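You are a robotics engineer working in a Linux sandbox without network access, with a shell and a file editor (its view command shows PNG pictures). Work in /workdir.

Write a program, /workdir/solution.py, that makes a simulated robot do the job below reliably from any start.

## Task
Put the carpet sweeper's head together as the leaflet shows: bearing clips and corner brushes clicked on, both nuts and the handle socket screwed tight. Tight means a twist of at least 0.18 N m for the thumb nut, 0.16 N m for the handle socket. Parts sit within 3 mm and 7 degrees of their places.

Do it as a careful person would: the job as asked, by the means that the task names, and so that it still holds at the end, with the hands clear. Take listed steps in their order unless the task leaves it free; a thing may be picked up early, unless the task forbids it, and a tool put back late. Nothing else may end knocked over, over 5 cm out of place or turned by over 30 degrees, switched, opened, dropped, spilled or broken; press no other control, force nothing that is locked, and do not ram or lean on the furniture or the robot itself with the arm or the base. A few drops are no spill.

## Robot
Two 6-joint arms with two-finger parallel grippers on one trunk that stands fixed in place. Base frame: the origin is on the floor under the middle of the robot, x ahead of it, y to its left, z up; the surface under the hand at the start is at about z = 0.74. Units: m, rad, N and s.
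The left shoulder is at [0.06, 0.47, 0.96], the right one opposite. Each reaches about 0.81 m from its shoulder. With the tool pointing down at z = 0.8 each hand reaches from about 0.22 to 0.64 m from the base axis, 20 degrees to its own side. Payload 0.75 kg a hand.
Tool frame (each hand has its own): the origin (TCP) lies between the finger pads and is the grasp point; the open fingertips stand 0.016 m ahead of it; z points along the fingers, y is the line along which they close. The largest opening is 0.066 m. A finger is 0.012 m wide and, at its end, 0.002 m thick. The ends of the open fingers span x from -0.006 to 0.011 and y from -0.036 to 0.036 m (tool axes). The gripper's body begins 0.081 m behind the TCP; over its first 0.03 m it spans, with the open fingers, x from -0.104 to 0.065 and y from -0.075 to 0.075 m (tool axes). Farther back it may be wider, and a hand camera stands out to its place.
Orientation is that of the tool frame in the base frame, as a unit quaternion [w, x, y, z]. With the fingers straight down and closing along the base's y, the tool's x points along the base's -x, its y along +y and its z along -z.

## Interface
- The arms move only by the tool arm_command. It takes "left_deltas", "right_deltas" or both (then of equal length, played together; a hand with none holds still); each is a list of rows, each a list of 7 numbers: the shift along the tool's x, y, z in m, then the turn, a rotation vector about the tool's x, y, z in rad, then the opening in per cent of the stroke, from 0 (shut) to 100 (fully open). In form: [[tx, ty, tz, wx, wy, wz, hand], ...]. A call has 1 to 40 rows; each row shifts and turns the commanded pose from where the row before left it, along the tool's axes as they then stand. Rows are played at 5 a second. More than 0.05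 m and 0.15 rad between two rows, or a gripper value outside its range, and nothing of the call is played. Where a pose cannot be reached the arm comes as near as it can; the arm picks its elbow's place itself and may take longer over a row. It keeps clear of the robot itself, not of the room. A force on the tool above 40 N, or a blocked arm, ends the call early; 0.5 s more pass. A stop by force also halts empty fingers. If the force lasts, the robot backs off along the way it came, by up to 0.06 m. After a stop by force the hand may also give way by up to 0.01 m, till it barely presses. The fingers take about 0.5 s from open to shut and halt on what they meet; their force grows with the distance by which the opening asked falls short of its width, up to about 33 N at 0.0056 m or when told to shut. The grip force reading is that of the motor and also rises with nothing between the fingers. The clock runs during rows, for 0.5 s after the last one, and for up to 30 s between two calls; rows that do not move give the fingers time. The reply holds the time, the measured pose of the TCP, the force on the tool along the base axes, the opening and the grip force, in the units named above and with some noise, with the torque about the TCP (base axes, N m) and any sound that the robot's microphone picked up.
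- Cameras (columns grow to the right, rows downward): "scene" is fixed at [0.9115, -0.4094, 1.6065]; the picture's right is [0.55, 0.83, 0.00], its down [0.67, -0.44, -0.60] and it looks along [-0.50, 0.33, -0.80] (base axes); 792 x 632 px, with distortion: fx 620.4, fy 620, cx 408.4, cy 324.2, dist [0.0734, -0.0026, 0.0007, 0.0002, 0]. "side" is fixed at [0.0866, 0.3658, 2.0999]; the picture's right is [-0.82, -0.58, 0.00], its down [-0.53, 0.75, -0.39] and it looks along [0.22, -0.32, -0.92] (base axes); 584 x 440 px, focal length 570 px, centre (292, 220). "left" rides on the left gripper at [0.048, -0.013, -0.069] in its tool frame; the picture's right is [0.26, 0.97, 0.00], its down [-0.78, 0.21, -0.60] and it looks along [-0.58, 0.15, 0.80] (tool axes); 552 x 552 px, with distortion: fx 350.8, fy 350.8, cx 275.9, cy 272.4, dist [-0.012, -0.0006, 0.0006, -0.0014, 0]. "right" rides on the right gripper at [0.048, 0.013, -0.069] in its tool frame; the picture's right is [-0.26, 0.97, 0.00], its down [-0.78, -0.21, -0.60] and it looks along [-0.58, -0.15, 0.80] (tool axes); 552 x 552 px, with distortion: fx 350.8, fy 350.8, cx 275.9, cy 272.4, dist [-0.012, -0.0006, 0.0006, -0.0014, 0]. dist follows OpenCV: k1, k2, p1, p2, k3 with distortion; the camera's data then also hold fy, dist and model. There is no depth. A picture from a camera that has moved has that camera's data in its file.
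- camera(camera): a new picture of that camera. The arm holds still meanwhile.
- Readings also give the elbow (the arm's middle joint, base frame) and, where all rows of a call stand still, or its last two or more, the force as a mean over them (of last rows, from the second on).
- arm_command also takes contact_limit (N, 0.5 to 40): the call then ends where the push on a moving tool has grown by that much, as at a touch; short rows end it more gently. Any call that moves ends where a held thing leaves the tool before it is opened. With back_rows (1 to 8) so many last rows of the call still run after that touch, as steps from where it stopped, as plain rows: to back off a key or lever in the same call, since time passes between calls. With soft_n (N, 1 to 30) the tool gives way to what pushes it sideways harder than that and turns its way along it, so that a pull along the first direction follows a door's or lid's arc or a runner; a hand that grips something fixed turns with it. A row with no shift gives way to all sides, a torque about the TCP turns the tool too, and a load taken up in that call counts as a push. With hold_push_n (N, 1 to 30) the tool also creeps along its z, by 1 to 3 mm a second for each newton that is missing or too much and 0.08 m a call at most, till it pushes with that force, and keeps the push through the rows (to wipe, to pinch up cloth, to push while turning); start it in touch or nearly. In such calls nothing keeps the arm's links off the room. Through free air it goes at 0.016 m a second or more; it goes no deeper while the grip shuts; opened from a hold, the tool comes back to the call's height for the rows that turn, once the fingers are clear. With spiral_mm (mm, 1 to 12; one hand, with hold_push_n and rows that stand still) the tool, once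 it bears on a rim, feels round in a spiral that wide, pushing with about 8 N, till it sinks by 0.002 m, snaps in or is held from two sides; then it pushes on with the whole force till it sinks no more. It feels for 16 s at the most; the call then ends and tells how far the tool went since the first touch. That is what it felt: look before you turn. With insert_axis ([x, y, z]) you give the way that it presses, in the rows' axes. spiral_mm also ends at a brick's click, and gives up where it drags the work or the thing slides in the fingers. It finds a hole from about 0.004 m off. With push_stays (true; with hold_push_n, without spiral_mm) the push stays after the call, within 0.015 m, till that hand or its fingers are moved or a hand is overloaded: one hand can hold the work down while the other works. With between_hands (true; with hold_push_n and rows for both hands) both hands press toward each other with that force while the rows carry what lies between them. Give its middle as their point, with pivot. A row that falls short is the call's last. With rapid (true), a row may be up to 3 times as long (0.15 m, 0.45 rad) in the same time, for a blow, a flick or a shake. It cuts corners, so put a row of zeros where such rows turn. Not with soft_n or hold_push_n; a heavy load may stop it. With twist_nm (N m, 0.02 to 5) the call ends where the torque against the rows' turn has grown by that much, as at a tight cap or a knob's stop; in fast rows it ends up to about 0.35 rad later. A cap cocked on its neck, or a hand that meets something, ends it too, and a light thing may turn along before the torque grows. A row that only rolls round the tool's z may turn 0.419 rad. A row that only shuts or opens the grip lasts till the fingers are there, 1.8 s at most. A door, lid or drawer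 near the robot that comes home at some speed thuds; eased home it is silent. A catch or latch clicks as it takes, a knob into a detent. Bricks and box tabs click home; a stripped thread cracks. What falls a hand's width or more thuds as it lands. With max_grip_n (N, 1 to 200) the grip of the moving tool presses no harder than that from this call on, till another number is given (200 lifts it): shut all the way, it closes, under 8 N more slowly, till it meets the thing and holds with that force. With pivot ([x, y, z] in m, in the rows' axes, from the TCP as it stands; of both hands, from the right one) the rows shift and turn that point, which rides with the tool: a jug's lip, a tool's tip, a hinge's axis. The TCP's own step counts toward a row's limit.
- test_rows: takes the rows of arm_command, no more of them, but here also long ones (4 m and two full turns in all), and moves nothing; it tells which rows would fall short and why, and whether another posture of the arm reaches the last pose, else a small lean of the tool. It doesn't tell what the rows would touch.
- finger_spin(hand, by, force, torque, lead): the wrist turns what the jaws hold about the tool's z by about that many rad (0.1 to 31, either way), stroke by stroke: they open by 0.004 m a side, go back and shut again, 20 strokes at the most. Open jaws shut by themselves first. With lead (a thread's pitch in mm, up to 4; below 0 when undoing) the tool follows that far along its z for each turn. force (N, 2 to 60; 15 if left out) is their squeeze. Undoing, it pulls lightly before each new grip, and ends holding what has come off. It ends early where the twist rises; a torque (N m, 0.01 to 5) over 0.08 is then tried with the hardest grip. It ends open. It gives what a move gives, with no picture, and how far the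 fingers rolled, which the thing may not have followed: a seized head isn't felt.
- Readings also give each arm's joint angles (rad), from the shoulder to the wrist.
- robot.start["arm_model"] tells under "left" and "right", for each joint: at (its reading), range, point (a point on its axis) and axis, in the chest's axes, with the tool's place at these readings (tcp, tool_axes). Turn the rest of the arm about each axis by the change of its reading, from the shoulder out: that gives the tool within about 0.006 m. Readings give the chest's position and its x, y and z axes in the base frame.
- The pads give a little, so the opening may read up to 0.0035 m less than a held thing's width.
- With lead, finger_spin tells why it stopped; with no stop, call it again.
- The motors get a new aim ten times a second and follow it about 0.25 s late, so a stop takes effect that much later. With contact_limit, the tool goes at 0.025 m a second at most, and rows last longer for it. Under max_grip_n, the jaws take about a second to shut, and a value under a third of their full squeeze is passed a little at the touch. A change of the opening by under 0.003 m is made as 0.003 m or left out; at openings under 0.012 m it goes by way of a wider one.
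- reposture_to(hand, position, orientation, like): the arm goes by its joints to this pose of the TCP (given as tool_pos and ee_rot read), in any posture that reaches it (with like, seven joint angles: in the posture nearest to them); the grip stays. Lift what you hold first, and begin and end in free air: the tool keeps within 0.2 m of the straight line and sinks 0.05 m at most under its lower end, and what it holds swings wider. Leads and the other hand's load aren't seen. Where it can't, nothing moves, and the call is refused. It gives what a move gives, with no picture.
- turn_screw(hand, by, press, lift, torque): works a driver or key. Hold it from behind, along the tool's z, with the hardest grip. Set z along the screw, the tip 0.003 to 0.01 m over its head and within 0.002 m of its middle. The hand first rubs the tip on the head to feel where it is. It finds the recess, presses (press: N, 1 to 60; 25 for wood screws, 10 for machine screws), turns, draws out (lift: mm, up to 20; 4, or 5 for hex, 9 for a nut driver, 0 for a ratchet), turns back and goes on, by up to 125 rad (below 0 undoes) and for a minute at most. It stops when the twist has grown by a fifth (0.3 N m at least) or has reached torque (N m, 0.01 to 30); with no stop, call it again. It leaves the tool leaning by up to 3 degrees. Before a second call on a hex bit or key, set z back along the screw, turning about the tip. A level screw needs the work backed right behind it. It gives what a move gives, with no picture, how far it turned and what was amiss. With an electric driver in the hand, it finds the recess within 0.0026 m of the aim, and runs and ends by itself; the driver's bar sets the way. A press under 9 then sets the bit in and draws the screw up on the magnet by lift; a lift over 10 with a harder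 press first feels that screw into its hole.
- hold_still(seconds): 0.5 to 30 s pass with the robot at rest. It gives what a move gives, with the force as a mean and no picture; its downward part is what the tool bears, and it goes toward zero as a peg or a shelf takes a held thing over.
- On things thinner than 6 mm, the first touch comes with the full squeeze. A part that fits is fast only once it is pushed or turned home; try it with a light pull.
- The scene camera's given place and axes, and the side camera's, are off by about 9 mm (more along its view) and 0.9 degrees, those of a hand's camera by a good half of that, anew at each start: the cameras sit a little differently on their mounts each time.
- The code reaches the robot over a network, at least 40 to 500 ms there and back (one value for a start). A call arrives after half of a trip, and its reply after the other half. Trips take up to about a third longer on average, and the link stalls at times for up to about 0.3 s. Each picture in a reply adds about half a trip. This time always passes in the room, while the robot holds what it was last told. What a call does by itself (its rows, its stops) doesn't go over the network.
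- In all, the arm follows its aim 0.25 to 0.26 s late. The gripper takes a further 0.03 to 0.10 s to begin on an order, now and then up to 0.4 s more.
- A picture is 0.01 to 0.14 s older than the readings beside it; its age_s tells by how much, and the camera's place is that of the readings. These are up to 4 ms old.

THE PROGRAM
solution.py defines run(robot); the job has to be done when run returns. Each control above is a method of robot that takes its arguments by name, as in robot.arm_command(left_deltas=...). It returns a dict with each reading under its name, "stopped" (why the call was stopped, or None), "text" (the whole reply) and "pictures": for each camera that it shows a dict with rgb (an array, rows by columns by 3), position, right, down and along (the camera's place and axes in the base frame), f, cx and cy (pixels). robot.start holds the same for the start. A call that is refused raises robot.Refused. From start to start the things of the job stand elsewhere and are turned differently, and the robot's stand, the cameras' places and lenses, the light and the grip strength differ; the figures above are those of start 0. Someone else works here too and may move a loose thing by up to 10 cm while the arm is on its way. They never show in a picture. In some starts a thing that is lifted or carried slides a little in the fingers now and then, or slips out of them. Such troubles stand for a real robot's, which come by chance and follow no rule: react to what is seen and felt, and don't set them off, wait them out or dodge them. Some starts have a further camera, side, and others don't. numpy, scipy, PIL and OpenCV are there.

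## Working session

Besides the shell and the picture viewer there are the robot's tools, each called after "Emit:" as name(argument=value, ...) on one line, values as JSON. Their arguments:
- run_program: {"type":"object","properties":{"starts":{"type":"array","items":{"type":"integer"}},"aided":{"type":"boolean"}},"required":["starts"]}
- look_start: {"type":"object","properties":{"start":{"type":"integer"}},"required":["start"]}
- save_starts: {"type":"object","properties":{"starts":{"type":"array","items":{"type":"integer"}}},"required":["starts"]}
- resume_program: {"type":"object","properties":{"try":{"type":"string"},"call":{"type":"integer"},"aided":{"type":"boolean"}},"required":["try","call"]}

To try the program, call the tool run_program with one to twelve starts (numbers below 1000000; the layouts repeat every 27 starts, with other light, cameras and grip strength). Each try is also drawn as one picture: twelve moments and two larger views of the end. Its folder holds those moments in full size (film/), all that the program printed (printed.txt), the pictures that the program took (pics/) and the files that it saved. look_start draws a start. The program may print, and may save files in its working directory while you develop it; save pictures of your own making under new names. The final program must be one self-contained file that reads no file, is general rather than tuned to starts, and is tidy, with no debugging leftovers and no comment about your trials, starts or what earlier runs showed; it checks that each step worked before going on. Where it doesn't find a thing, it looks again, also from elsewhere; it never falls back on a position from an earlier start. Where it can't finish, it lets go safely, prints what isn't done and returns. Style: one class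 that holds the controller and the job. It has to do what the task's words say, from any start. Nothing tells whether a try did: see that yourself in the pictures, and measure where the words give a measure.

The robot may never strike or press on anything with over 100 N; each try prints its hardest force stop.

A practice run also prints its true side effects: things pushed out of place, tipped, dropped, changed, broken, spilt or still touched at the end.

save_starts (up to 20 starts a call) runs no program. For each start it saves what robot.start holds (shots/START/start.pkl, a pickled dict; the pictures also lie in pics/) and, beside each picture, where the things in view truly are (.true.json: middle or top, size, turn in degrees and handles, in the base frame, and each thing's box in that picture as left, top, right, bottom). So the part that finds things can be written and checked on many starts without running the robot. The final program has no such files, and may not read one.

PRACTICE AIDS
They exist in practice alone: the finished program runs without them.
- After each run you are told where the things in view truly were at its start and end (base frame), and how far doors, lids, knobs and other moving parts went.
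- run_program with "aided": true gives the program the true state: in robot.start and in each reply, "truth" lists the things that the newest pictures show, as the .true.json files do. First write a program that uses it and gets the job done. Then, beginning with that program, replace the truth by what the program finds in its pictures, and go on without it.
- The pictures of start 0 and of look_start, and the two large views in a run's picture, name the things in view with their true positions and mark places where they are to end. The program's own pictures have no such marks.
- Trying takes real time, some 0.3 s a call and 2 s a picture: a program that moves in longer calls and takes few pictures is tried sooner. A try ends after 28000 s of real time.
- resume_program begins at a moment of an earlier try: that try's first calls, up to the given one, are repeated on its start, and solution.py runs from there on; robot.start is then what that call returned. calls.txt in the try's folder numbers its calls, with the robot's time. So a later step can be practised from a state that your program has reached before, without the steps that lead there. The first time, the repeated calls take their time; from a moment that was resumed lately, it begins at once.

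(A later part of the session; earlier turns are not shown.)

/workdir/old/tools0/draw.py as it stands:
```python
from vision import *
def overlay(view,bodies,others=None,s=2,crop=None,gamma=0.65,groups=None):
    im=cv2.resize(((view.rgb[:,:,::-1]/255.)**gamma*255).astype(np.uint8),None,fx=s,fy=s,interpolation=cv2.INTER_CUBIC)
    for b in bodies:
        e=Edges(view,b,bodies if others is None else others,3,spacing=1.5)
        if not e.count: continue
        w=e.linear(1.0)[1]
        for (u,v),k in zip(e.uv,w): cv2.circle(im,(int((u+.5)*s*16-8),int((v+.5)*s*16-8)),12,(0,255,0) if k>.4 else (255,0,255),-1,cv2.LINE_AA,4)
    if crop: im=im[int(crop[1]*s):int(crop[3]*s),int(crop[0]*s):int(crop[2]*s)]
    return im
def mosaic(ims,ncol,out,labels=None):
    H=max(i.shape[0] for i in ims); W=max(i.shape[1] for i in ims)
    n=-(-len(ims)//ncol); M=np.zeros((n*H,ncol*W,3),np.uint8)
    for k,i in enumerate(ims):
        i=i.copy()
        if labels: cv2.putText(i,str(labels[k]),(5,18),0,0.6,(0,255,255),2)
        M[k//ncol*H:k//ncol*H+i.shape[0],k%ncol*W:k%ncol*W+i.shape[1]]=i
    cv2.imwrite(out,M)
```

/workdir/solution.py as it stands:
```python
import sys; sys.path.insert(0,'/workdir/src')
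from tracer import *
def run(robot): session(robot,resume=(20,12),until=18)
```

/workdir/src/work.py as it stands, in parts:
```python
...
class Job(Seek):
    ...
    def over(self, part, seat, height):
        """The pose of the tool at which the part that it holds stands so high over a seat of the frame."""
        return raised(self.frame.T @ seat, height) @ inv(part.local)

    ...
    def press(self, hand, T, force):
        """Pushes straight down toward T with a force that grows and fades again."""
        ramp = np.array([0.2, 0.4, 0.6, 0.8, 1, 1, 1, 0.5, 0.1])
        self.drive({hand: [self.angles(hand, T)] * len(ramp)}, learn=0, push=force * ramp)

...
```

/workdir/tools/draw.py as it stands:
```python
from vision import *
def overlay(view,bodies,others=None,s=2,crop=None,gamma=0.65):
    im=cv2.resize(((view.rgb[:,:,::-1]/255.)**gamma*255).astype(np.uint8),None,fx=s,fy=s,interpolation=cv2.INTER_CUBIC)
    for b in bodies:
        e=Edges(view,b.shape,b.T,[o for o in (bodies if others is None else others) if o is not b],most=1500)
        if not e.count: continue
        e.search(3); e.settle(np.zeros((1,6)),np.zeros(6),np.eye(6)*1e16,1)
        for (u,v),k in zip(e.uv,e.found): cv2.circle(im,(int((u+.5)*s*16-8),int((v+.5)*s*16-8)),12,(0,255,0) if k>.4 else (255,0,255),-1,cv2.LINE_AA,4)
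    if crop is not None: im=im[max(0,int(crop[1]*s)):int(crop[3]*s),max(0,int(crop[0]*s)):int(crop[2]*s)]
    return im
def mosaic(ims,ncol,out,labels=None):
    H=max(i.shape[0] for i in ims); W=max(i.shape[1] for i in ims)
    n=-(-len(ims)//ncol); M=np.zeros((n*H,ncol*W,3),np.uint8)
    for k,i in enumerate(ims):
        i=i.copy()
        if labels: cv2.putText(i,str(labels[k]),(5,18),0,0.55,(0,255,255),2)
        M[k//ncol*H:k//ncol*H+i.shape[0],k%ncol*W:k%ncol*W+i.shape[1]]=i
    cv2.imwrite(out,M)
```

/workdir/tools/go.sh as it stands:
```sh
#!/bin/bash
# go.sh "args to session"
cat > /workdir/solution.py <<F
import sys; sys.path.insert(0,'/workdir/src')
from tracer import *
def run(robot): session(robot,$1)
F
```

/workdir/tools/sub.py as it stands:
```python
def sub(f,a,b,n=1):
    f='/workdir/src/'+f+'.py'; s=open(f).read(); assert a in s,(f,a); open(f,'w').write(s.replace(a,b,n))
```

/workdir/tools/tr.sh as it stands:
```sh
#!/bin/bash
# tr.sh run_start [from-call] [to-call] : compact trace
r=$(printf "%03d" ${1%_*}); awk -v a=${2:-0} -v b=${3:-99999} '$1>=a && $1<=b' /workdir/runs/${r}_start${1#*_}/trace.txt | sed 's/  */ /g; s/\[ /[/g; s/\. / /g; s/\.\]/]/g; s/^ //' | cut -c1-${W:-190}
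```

```bash
cd /workdir; tools/tr.sh 22_7 466 530 | cut -c1-150; ls runs/020_start7/snap | tr '\n' ' '
```

```text
466 0 install comb [26 0 38]
466 0 plan comb@[-145 160 22]t1 r>[27 0 38]SEAT lean 1 0 goal tilt 0 cpu 0.1
466 0 pick comb@[-145 160 22]t1 r>[27 0 38]SEAT
468 749 see r b0.78 f0.65 comb s0.84 [-145.3 160 22.4] t1
469 752 shift r miss [0.5 -0.3 -1.2] F [1 1 4] w21.9 
470 752 see r b0.72 f0.54 comb s0.83 [-145.2 160 22.3] t1
471 754 shift r miss [0.1 -0 -0.4] F [1 2 3] w21.9 
472 754 see r b0.72 f0.56 comb s0.83 [-145.2 160 22.3] t1
473 755 grip r 0.0 -> 6.0
474 757 shift r miss [-0.1 -0 0.1] F [-0 -0 -5] w6.0 
474 757 insert comb@[-145 160 52]t1 r>[27 0 38]SEAT
476 765 see r b0.83 f0.55 comb s0.66 err [1.3 1.4 41 ] [3.8 -0.2 0.1] in hand [24.4 0.1 28.8] wheel:0.11 pan:0.10
477 767 shift r miss [0.5 -0 -1.1] F [-7 -8 1] w6.0 [0.4 0.1 19 ] [0.3 -0 -0.2]
478 767 see r b0.81 f0.66 comb s0.61 err [0.2 -0.1 18.6] [0.8 -0 -0.1] in hand [24.4 0.1 29.3] pan:0.23
479 769 shift r miss [0.3 0 -1.3] F [-10 -10 1] w6.0 [0.2 0.2 18.8] [0.3 0.1 -0.1]
480 769 see r b0.82 f0.71 comb s0.63 err [0.1 0 18.8] [0.6 0.1 -0.1] in hand [24.5 0.1 29.5] pan:0.21
480 769 feel right comb@[27 0 57]t1 [26 0 38] 0.0177 0.0014
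482 776 see r b0.76 f0.61 comb s0.73 err [-0.1 -0.6 11.8] [0.3 0.1 0.2] in hand [24.6 0.1 29.7] pan:0.26
483 778 shift r miss [0.4 0.4 0.5] F [-4 -4 3] w6.0 [0.3 0.5 5.2] [0.3 0.1 -0.1]
484 780 shift r miss [-0.3 1.3 2.1] F [2 2 10] w6.0 [-0 1.5 0.1] [0.3 -0.4 0.2]
484 780 release comb@[27 2 38]t1 r>[27 0 38]SEAT 
485 781 grip r 17.0 -> 17.1
486 783 shift r miss [-0 0.8 1.3] F [0 0 -5] w17.1 
487 783 see r b0.79 f0.64 comb s0.85 err [0.1 0.4 -0 ] [-0.1 0 0.2] pan:0.12
487 783 == step 13 call 487
487 783 install comb [-26 0 38]
487 783 plan comb@[-205 160 23]t0 r>[-26 0 38]SEAT lean 0 0 goal tilt 0 cpu 0.1
487 783 pick comb@[-205 160 23]t0 r>[-26 0 38]SEAT
489 787 see r b0.78 f0.49 comb s0.79 [-205.1 159.8 22.8] t0
490 789 shift r miss [-0 0.7 -1 ] F [2 3 3] w23.1 
491 789 see r b0.79 f0.00 comb s0.75 [-205.1 159.8 22.9] t0
492 791 shift r miss [-0.1 0.2 -0.3] F [1 2 2] w23.1 
493 791 see r b0.78 f0.00 comb s0.71 [-205.1 159.9 22.9] t0
494 792 grip r 0.0 -> 6.0
495 794 shift r miss [0.1 0.2 0.4] F [0 -0 -5] w6.0 
495 794 insert comb@[-205 160 53]t0 r>[-26 0 38]SEAT
497 798 see r b0.75 f0.63 comb s0.73 err [0 1 43.3] [-0.4 0.1 0.5] in hand [-19.1 0.1 26.1] wheel:0.41 pan:0.35
498 800 shift r miss [0.2 0.6 -1.1] F [0 1 4] w6.0 [0.3 0.6 19.1] [-0 -0.2 0.2]
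499 800 see r b0.73 f0.64 comb s0.76 err [0.3 0.8 19.3] [-0.1 -0.2 0.2] in hand [-19.3 0.2 26.2] pan:0.35
500 802 shift r miss [0.8 0.3 -0.2] F [8 7 -3] w6.0 [0.8 0.3 20 ] [-0 -0.1 0.4]
501 802 see r b0.72 f0.61 comb s0.76 err [0.9 0.6 20.3] [-0.2 -0.1 0.3] in hand [-19.8 0.2 26.2] pan:0.32
501 802 feel right comb@[-25 1 58]t0 [-26 0 38] 0.0177 0.0014
503 810 see r b0.73 f0.54 comb s0.72 err [-0.1 1 12.2] [0.1 0.2 -0.1] in hand [-20 0.2 26.3] pan:0.25
504 812 shift r miss [-0.2 0.1 -0.3] F [1 2 3] w6.0 [-0.2 0.2 4.9] [0.2 0.1 -0.2]
505 814 shift r miss [0.3 0.5 6 ] F [-4 -2 15] w6.0 [0.3 0.6 4.1] [0.2 -0.1 -0 ]
506 814 see r b0.85 f0.54 comb s0.68 err [0.4 0.7 3.9] [0.3 0.1 -0.1] in hand [-20.2 0.2 26.5] pan:0.20
506 814 feel right comb@[-26 1 42]t0 [-26 0 38] 0.0042 0.0020
508 822 shift r miss [0.8 0.8 5.1] F [2 2 18] w6.0 [1 0.9 3.2] [0.4 -0.3 -0.1]
509 822 see r b0.85 f0.52 comb s0.69 err [0.5 0.8 2.6] [0.4 1.4 -0.2] in hand [-19.7 0.6 27.1] wheel:0.44 pan:0.21
509 822 feel right comb@[-26 1 40]t1 [-26 0 38] 0.0031 0.0030
511 831 shift r miss [1 0.9 4.8] F [-1 -1 15] w6.3 [1.1 1.1 2.9] [0.4 -0.2 0 ]
512 831 see r b0.85 f0.59 comb s0.69 err [0.6 1.2 3 ] [-0.2 1.9 -0.1] in hand [-19.9 1.2 27 ] pan:0.18
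513 833 shift r miss [-2.3 -0.3 -9.7] F [9 9 -10] w6.0 [-2.5 -0.6 10.3] [-0.5 0.6 -0.1]
514 833 see r b0.76 f0.19 comb s0.67 err [-2.5 -0.2 9.3] [-0.5 0.8 -0.1] in hand [-20.3 1.2 27.8] clip:0.41 clip:0.10 wheel:0.40 wheel:0.28 pan:0.43 p
515 835 shift r miss [-1.7 -1.6 -6.8] F [-0 0 -12] w6.0 [-2.2 -1.9 13.2] [-0.6 0.9 0.4]
516 835 see r b0.65 f0.08 comb s0.72 err [-2 -1.2 12.8] [-0.4 0.8 0.5] in hand [-20.9 1.1 28.3] clip:0.37 clip:0.17 wheel:0.21 pan:0.14 pan:0.24 comb:
516 835 feel right comb@[-28 -1 51]t1 [-26 0 38] 0.0177 0.0019
518 843 see r b0.79 f0.24 comb s0.74 err [-0.5 0.3 10.9] [-0.8 0.3 0.2] in hand [-20.6 1 29.3] clip:0.10 wheel:0.29 pan:0.33 pan:0.20
519 845 shift r miss [0.1 1.1 2.9] F [0 0 10] w6.3 [0.1 1.1 6.9] [0.1 0.1 0 ]
520 847 shift r miss [0.3 1.1 6.8] F [-2 -0 19] w6.3 [0.4 1.2 6.8] [0.2 -0.1 -0 ]
521 847 see r b0.81 f0.31 comb s0.77 err [0.5 2.6 6.9] [-0.2 0.2 -0.1] in hand [-21.3 1.1 29.3] clip:0.28 wheel:0.43 wheel:0.36 pan:0.29
521 847 feel right comb@[-26 3 45]t0 [-26 0 38] 0.0071 0.0020
523 856 shift r miss [0.9 2.2 6.5] F [1 2 18] w6.3 [1.1 2.6 7.2] [0.8 -0.3 -0 ]
524 856 see r b0.81 f0.30 comb s0.68 err [1 2.8 7 ] [0.7 -0 -0 ] in hand [-21.1 1.1 29.2] clip:0.28 wheel:0.22 pan:0.25
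524 856 feel right comb@[-25 3 45]t1 [-26 0 38] 0.0078 0.0030
526 865 shift r miss [0.3 1.9 6.2] F [-0 0 18] w6.6 [0.6 2.2 6.9] [0.7 -0.4 -0 ]
527 865 see r b0.78 f0.19 comb s0.73 err [0.2 1.7 6.3] [-1 1.2 -0.4] in hand [-20.6 1.7 29.8] clip:0.15 wheel:0.38 wheel:0.32 pan:0.45 pan:0.26
528 867 shift r miss [-0.3 1 0 ] F [7 8 -3] w6.0 [-0.3 1.1 20.3] [0.2 0 0.2]
529 867 see r b0.78 f0.30 comb s0.69 err [-0.1 0.8 20.9] [-0.4 -0 0.1] in hand [-20.6 1.8 29.7] clip:0.39 clip:0.03 wheel:0.17 pan:0.39 pan:0.33
530 868 shift r miss [0.1 0.4 1.2] F [7 8 -1] w6.0 [0.1 0.6 21.5] [0.2 -0.2 0.1]
315.pkl 317.pkl 319.pkl 321.pkl 325.pkl 327.pkl 329.pkl 333.pkl 336.pkl 338.pkl 340.pkl 342.pkl 344.pkl 348.pkl 350.pkl 352.pkl 357.pkl 359.pkl 361.pkl 363.pkl 367.pkl 369.pkl 371.pkl 374.pkl 379.pkl 381.pkl 383.pkl 385.pkl 387.pkl 391.pkl 393.pkl 395.pkl 398.pkl 403.pkl 405.pkl 407.pkl 409.pkl 414.pkl 416.pkl 420.pkl 423.pkl 425.pkl 427.pkl 432.pkl 434.pkl 436.pkl 443.pkl 445.pkl 447.pkl 449.pkl 453.pkl 455.pkl 457.pkl 460.pkl 466.pkl 468.pkl 470.pkl 472.pkl 474.pkl 478.pkl 480.pkl 482.pkl 487.pkl 490.pkl 493.pkl 495.pkl 497.pkl 500.pkl 503.pkl 506.pkl 508.pkl 510.pkl 513.pkl 516.pkl 519.pkl 521.pkl 523.pkl 527.pkl 530.pkl 533.pkl 536.pkl 538.pkl 542.pkl 545.pkl 547.pkl 549.pkl 553.pkl 555.pkl 559.pkl 562.pkl 564.pkl 566.pkl 570.pkl 572.pkl 574.pkl 577.pkl 581.pkl 584.pkl 586.pkl 588.pkl 592.pkl 595.pkl 598.pkl 600.pkl 602.pkl 606.pkl 609.pkl 612.pkl 614.pkl 616.pkl 620.pkl 623.pkl 626.pkl 629.pkl 631.pkl 635.pkl 637.pkl 639.pkl 641.pkl 643.pkl 647.pkl 649.pkl 651.pkl 653.pkl 656.pkl 659.pkl 661.pkl 663.pkl 667.pkl 670.pkl 673.pkl 675.pkl 677.pkl 681.pkl 684.pkl 687.pkl 689.pkl 691.pkl 695.pkl 698.pkl 701.pkl 704.pkl 706.pkl 710.pkl 714.pkl 716.pkl 718.pkl 720.pkl 724.pkl 726.pkl 728.pkl 732.pkl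 735.pkl 738.pkl 740.pkl 742.pkl 746.pkl 749.pkl 752.pkl 754.pkl 756.pkl 760.pkl 763.pkl 766.pkl 768.pkl 770.pkl 773.pkl 776.pkl 779.pkl 782.pkl 784.pkl 788.pkl 790.pkl 792.pkl 794.pkl 796.pkl 800.pkl 802.pkl 804.pkl 808.pkl 811.pkl 814.pkl 816.pkl 818.pkl 822.pkl 825.pkl 828.pkl 830.pkl 832.pkl 836.pkl 839.pkl 842.pkl 844.pkl 846.pkl 848.pkl 852.pkl 855.pkl 858.pkl 860.pkl 864.pkl 866.pkl 868.pkl 870.pkl 872.pkl 876.pkl 878.pkl 880.pkl 882.pkl 886.pkl 889.pkl 891.pkl 893.pkl 896.pkl 899.pkl 902.pkl 904.pkl 906.pkl 908.pkl 911.pkl 914.pkl 916.pkl 918.pkl 921.pkl 924.pkl 927.pkl step10.pkl step11.pkl step12.pkl step7.pkl step8.pkl step9.pkl 
```

```bash
cd /workdir; export OMP_NUM_THREADS=1; python tools/snap.py -n 2 -s 600 20_7:466,478 22_7:478,487
```

```text
(no output)
```

View /workdir/v/a.png

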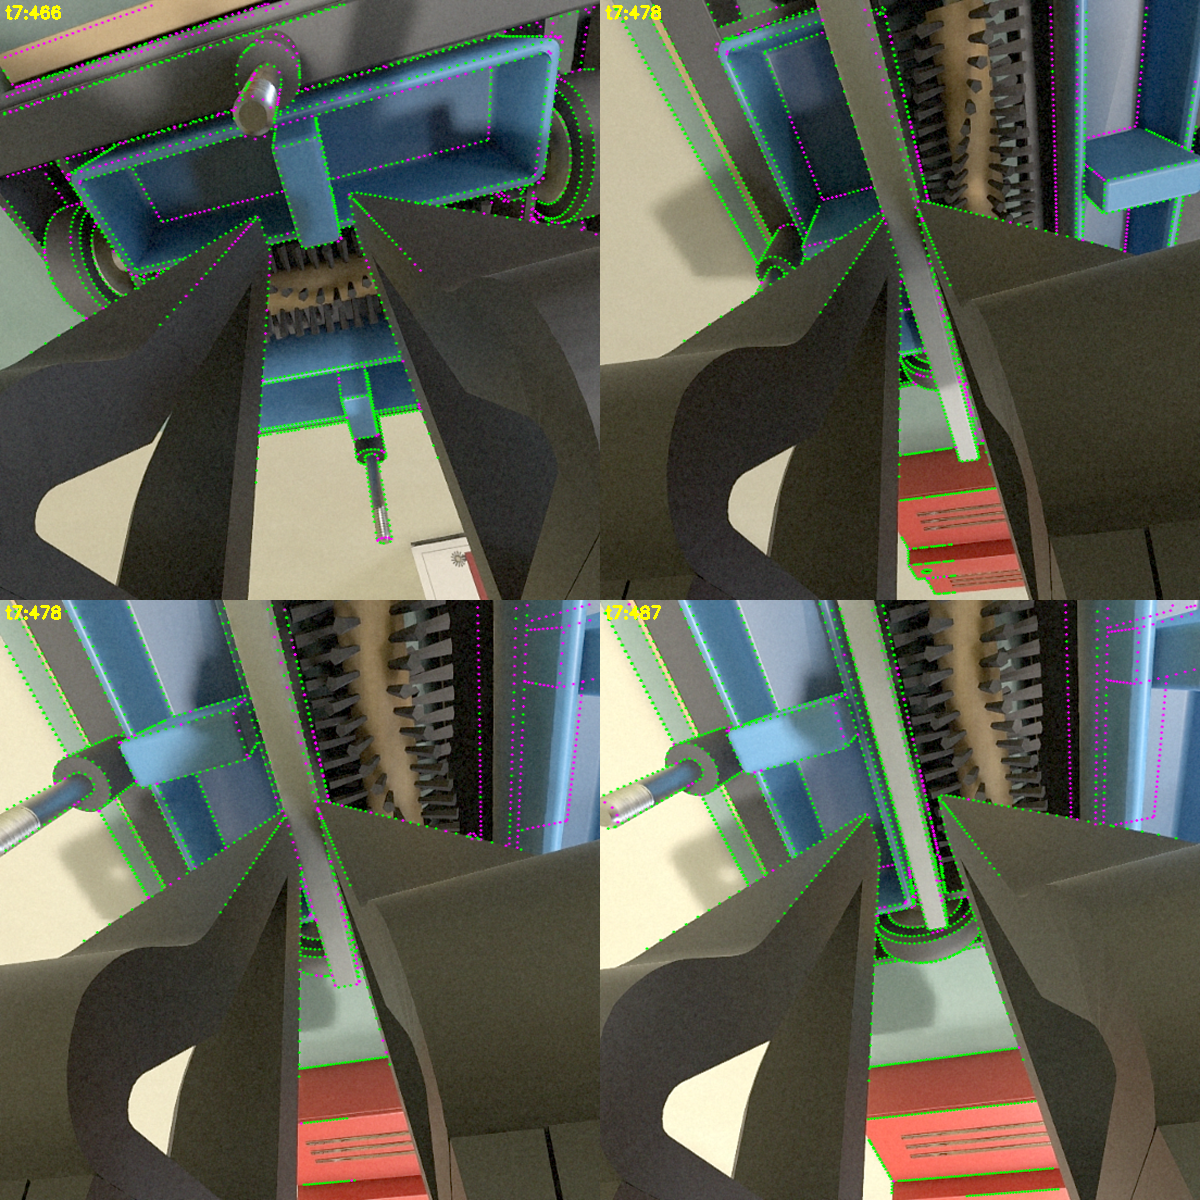

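```bash
cd /workdir; cat src/kin.py | sed -n 60,136p; cat > /tmp/e.py <<'E'
from sub import sub
sub('work',"""                    self.press(hand, self.over(part, seat, 0), force)
            self.see(hand)
        self.release""","""                    self.press(hand, self.over(part, seat, 0), force)
        self.see(hand)
        self.release""")
E
PYTHONPATH=tools python /tmp/e.py; tools/go.sh "until=18"
```

```text
    D = inv(A) @ B
    return np.concatenate([D[:3, 3], rotvec(D[:3, :3])])

def carried(T):
    """Turns a small step of a frame into that of a pose T which rides on it."""
    A = np.kron(np.eye(2), T[:3, :3].T)
    A[:3, 3:] = T[:3, :3].T @ np.cross(np.eye(3), T[:3, 3]).T
    return A

def spread(shift, turn, T=np.eye(4)):
    """Covariance of a step from T by so many m and rad, along and about the outer axes."""
    root = np.kron(np.eye(2), T[:3, :3].T) * np.concatenate([np.ones(3) * shift, np.ones(3) * turn])
    return root @ root.T

def level(T):
    """The pose without its height and its tilts."""
    return pose([*T[:2, 3], 0], rz(math.atan2(T[1, 0], T[0, 0])))

def planar(before, after):
    """The level motion that takes two points most nearly to two others."""
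    a, b = np.diff(before, axis=0)[0], np.diff(after, axis=0)[0]
    R = rz(math.atan2(b[1], b[0]) - math.atan2(a[1], a[0]))
    return pose((np.mean(after, axis=0) - R @ np.mean(before, axis=0)) * [1, 1, 0], R)

UPPER, FORE, HAND = math.hypot(0.3, 0.06), 0.3, 0.2
CRANK = math.atan2(0.06, 0.3)
SHOULDER = {'left': np.array([0.06, 0.47, 0.96]), 'right': np.array([0.06, -0.47, 0.96])}
LOW = np.array([-3.05, -1.81, CRANK, -3.05, -1.83, -3.05])
HIGH = np.array([3.05, 1.22, 3.1, 3.05, 2.19, 3.05])
FLANGE = ry(np.pi / 2)

def chain(hand, q):
    """Tool pose, and the points and axes of the six joints."""
    s = SHOULDER[hand]
    R0 = rz(q[0])
    elbow = s + R0 @ ry(q[1]) @ np.array([0.06, 0, 0.3])
    R2 = R0 @ ry(q[1] + q[2] - np.pi / 2)
    wrist = elbow + R2[:, 0] * FORE
    R3 = R2 @ rx(q[3])
    R4 = R3 @ ry(q[4])
    T = pose(wrist + R4[:, 0] * HAND, R4 @ rx(q[5]) @ FLANGE)
    return T, np.array([s, s, elbow, wrist, wrist, wrist]), np.array([R0[:, 2], R0[:, 1], R0[:, 1], R2[:, 0], R3[:, 1], R4[:, 0]])

def fk(hand, q):
    return chain(hand, q)[0]

def jacobian(hand, q):
    T, P, A = chain(hand, q)
    return np.vstack([np.cross(A, T[:3, 3] - P).T, A.T])

def loads(hand, q):
    """Torque of the arm's own weight about each joint, in N m."""
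    T, P, A = chain(hand, q)
    hand_at = P[3] + 0.45 * (T[:3, 3] - P[3]) - 0.015 * T[:3, 0]
    weights = ((P[1] + P[2]) / 2, 7.85, 2), ((P[2] + P[3]) / 2, 7.36, 3), (hand_at, 7.85, 6)
    return sum(w * (np.arange(6) < n) * ((p[0] - P[:, 0]) * A[:, 1] - (p[1] - P[:, 1]) * A[:, 0]) for p, w, n in weights)

def stretch(hand, T):
    return np.linalg.norm(T[..., :3, 3] - HAND * T[..., :3, 2] - SHOULDER[hand], axis=-1)

def ik(hand, T):
    """Joint angles for tool poses, with the elbow up; NaN where they are out of reach."""
    w, d = T[..., :3, 3] - HAND * T[..., :3, 2] - SHOULDER[hand], stretch(hand, T)
    d = np.where((d > 0.12) & (d < UPPER + FORE), d, np.nan)
    bend = np.arccos((d * d - UPPER ** 2 - FORE ** 2) / (2 * UPPER * FORE))
    rise = np.arcsin(w[..., 2] / d) + np.arctan2(FORE * np.sin(bend), UPPER + FORE * np.cos(bend))
    turn, dip = np.arctan2(w[..., 1], w[..., 0]), bend - rise
    ahead = np.stack([np.cos(turn) * np.cos(dip), np.sin(turn) * np.cos(dip), -np.sin(dip)], -1)
    left = np.stack([-np.sin(turn), np.cos(turn), 0 * turn], -1)
    M = np.stack([ahead, left, np.cross(ahead, left)], -2) @ T[..., :3, :3]
    return np.stack([turn, np.pi / 2 - CRANK - rise, bend + CRANK, np.arctan2(M[..., 1, 2], -M[..., 2, 2]),
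                     np.arccos(np.clip(M[..., 0, 2], -1, 1)), np.arctan2(M[..., 0, 1], -M[..., 0, 0])], -1)

def reaches(hand, T, margin=0.0):
    """Whether the arm gets to tool poses, well within its joints' ranges and short of being stretched."""
    q, room = ik(hand, T), 0.06 + margin * np.array([5, 2, 2, 15, 5, 15])
    return np.all((q > LOW + room) & (q < HIGH - room), axis=-1) & (q[..., 4] > 0.2 + 10 * margin) & (stretch(hand, T) < 0.594 - margin)
```

Emit:
run_program(starts=[7,0,5], aided=true)

```text
start 7: the program ran to its end; ended at 1187 s after 673 calls; force stops 2, the hardest at 46 N; side effects: none; picture: runs/023_start7/film.png
truly, at the start (base frame, m): brush roller middle [0.67, -0.285, 0.773], turned 0.0 degrees; sweeper wheel middle [0.579, -0.195, 0.773], turned 0.0 degrees; sweeper wheel middle [0.579, -0.253, 0.773], turned 0.0 degrees; fluff pan middle [0.472, 0.365, 0.771], turned -90.0 degrees; brush comb middle [0.465, 0.185, 0.771], turned -90.0 degrees; sweeper wheel middle [0.579, -0.311, 0.773], turned 0.0 degrees; sweeper wheel middle [0.579, -0.369, 0.773], turned 0.0 degrees; fluff pan middle [0.402, 0.365, 0.771], turned -90.0 degrees; brush comb middle [0.405, 0.185, 0.771], turned -90.0 degrees; sweeper hood middle [0.686, 0.376, 0.771], turned 90.0 degrees; handle yoke middle [0.465, -0.035, 0.775], turned 0.0 degrees; bearing clip middle [0.521, -0.265, 0.752], turned -59.0 degrees; corner brush middle [0.414, -0.386, 0.759], turned -91.0 degrees; thumb nut middle [0.489, 0.085, 0.755], turned -81.0 degrees; bearing clip middle [0.527, -0.228, 0.752], turned -87.0 degrees; corner brush middle [0.405, -0.274, 0.759], turned 12.0 degrees
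truly, at the end (base frame, m): brush roller middle [0.441, -0.149, 0.775], turned 174.0 degrees; sweeper wheel middle [0.481, -0.069, 0.775], turned -6.0 degrees; sweeper wheel middle [0.418, -0.062, 0.775], turned -6.0 degrees; fluff pan middle [0.39, -0.144, 0.783], turned -96.0 degrees; brush comb middle [0.468, -0.153, 0.785], turned 84.0 degrees; sweeper wheel middle [0.464, -0.237, 0.775], turned -6.0 degrees; sweeper wheel middle [0.4, -0.231, 0.775], turned -6.0 degrees; fluff pan middle [0.491, -0.155, 0.783], turned -96.0 degrees; brush comb middle [0.413, -0.147, 0.785], turned -96.0 degrees; sweeper hood middle [0.501, 0.175, 0.772], turned -51.0 degrees; handle yoke middle [0.292, -0.194, 0.775], turned -6.0 degrees; bearing clip middle [0.448, -0.079, 0.79], turned -96.0 degrees; corner brush middle [0.375, -0.015, 0.775], turned 17.0 degrees; thumb nut middle [0.328, -0.077, 0.755], turned -87.0 degrees; bearing clip middle [0.433, -0.221, 0.79], turned 84.0 degrees; corner brush middle [0.348, -0.267, 0.775], turned 47.0 degrees
Setback: an arm fell short.
Setback: the hood is not where it was.
Setback: an arm fell short.
Setback: an arm fell short.
Setback: an arm fell short.
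Setback: the hood is not where it was.

start 0: the program ran to its end; ended at 2023 s after 1190 calls; force stops 0; side effects: sweep hood is still touched; picture: runs/023_start0/film.png
truly, at the start (base frame, m): brush roller middle [0.62, -0.335, 0.773], turned 0.0 degrees; sweeper wheel middle [0.529, -0.245, 0.773], turned 0.0 degrees; sweeper wheel middle [0.529, -0.303, 0.773], turned 0.0 degrees; fluff pan middle [0.422, 0.353, 0.771], turned -74.0 degrees; brush comb middle [0.415, 0.135, 0.771], turned -90.0 degrees; sweeper wheel middle [0.529, -0.361, 0.773], turned 0.0 degrees; sweeper wheel middle [0.529, -0.419, 0.773], turned 0.0 degrees; fluff pan middle [0.352, 0.315, 0.771], turned -90.0 degrees; brush comb middle [0.355, 0.135, 0.771], turned -90.0 degrees; sweeper hood middle [0.57, 0.275, 0.772], turned -90.0 degrees; handle yoke middle [0.415, -0.085, 0.775], turned 0.0 degrees; bearing clip middle [0.4, -0.324, 0.752], turned -68.0 degrees; corner brush middle [0.381, -0.243, 0.759], turned -104.0 degrees; thumb nut middle [0.314, 0.085, 0.752], turned 154.0 degrees; bearing clip middle [0.453, -0.189, 0.752], turned 113.0 degrees; corner brush middle [0.392, -0.46, 0.759], turned 90.0 degrees
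truly, at the end (base frame, m): brush roller middle [0.47, -0.203, 0.775], turned -2.0 degrees; sweeper wheel middle [0.504, -0.121, 0.775], turned -2.0 degrees; sweeper wheel middle [0.441, -0.119, 0.775], turned 0.0 degrees; fluff pan middle [0.419, -0.202, 0.783], turned -91.0 degrees; brush comb middle [0.497, -0.205, 0.785], turned -92.0 degrees; sweeper wheel middle [0.5, -0.29, 0.775], turned -2.0 degrees; fluff pan middle [0.52, -0.205, 0.783], turned -92.0 degrees; brush comb middle [0.445, -0.203, 0.785], turned -92.0 degrees; sweeper hood middle [0.47, -0.205, 0.8], turned -91.0 degrees; handle yoke middle [0.325, -0.26, 0.775], turned -2.0 degrees; bearing clip middle [0.473, -0.133, 0.79], turned 89.0 degrees; corner brush middle [0.394, -0.075, 0.775], turned 164.0 degrees; thumb nut middle [0.276, -0.263, 0.755], turned -110.0 degrees; bearing clip middle [0.469, -0.276, 0.79], turned 89.0 degrees; corner brush middle [0.387, -0.329, 0.774], turned -141.0 degrees; thumb nut middle [0.498, -0.374, 0.755], turned -18.0 degrees
Setback: the roller does not sit right.
Setback: the roller does not sit right.
Setback: the brush does not sit right.
Setback: the brush does not sit right.
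Setback: the hood does not go in.
Setback: the hood does not go in.
Setback: the hood does not go in.
Setback: the hood does not go in.
Setback: the hood does not go in.
Setback: the hood does not go in.

start 5: the program ran to its end; ended at 2302 s after 1120 calls; force stops 0; side effects: none; picture: runs/023_start5/film.png
truly, at the start (base frame, m): brush roller middle [0.62, -0.335, 0.773], turned 0.0 degrees; sweeper wheel middle [0.529, -0.245, 0.773], turned 0.0 degrees; sweeper wheel middle [0.529, -0.303, 0.773], turned 0.0 degrees; fluff pan middle [0.309, 0.149, 0.769], turned -92.0 degrees; brush comb middle [0.415, 0.135, 0.771], turned -90.0 degrees; sweeper wheel middle [0.529, -0.361, 0.773], turned 0.0 degrees; sweeper wheel middle [0.529, -0.419, 0.773], turned 0.0 degrees; fluff pan middle [0.352, 0.315, 0.771], turned -90.0 degrees; brush comb middle [0.355, 0.135, 0.771], turned -90.0 degrees; sweeper hood middle [0.587, 0.321, 0.772], turned -174.0 degrees; handle yoke middle [0.415, -0.085, 0.775], turned 0.0 degrees; bearing clip middle [0.409, -0.209, 0.752], turned 33.0 degrees; corner brush middle [0.362, -0.227, 0.759], turned -111.0 degrees; thumb nut middle [0.424, 0.035, 0.755], turned -90.0 degrees; bearing clip middle [0.59, -0.216, 0.752], turned -69.0 degrees; corner brush middle [0.336, -0.15, 0.759], turned -157.0 degrees
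truly, at the end (base frame, m): brush roller middle [0.478, -0.2, 0.775], turned 0.0 degrees; sweeper wheel middle [0.51, -0.114, 0.775], turned 0.0 degrees; sweeper wheel middle [0.446, -0.114, 0.775], turned 0.0 degrees; fluff pan middle [0.531, -0.199, 0.783], turned -90.0 degrees; brush comb middle [0.505, -0.198, 0.785], turned -90.0 degrees; sweeper wheel middle [0.51, -0.283, 0.775], turned 1.0 degrees; sweeper wheel middle [0.447, -0.284, 0.775], turned -1.0 degrees; fluff pan middle [0.426, -0.201, 0.783], turned -90.0 degrees; brush comb middle [0.451, -0.198, 0.785], turned -90.0 degrees; sweeper hood middle [0.46, 0.079, 0.772], turned 120.0 degrees; handle yoke middle [0.333, -0.258, 0.775], turned 0.0 degrees; bearing clip middle [0.478, -0.27, 0.79], turned 91.0 degrees; corner brush middle [0.398, -0.072, 0.774], turned -89.0 degrees; thumb nut middle [0.342, -0.138, 0.755], turned -90.0 degrees; bearing clip middle [0.478, -0.127, 0.79], turned 91.0 degrees; corner brush middle [0.324, -0.576, 0.759], turned 143.0 degrees
Setback: the comb does not go in.
Setback: the comb does not sit right.
Setback: the brush does not sit right.
Setback: the brush does not sit right.
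Setback: the brush does not sit right.
Setback: an arm fell short.
Setback: the brush was missed.
Setback: the brush was missed.
```

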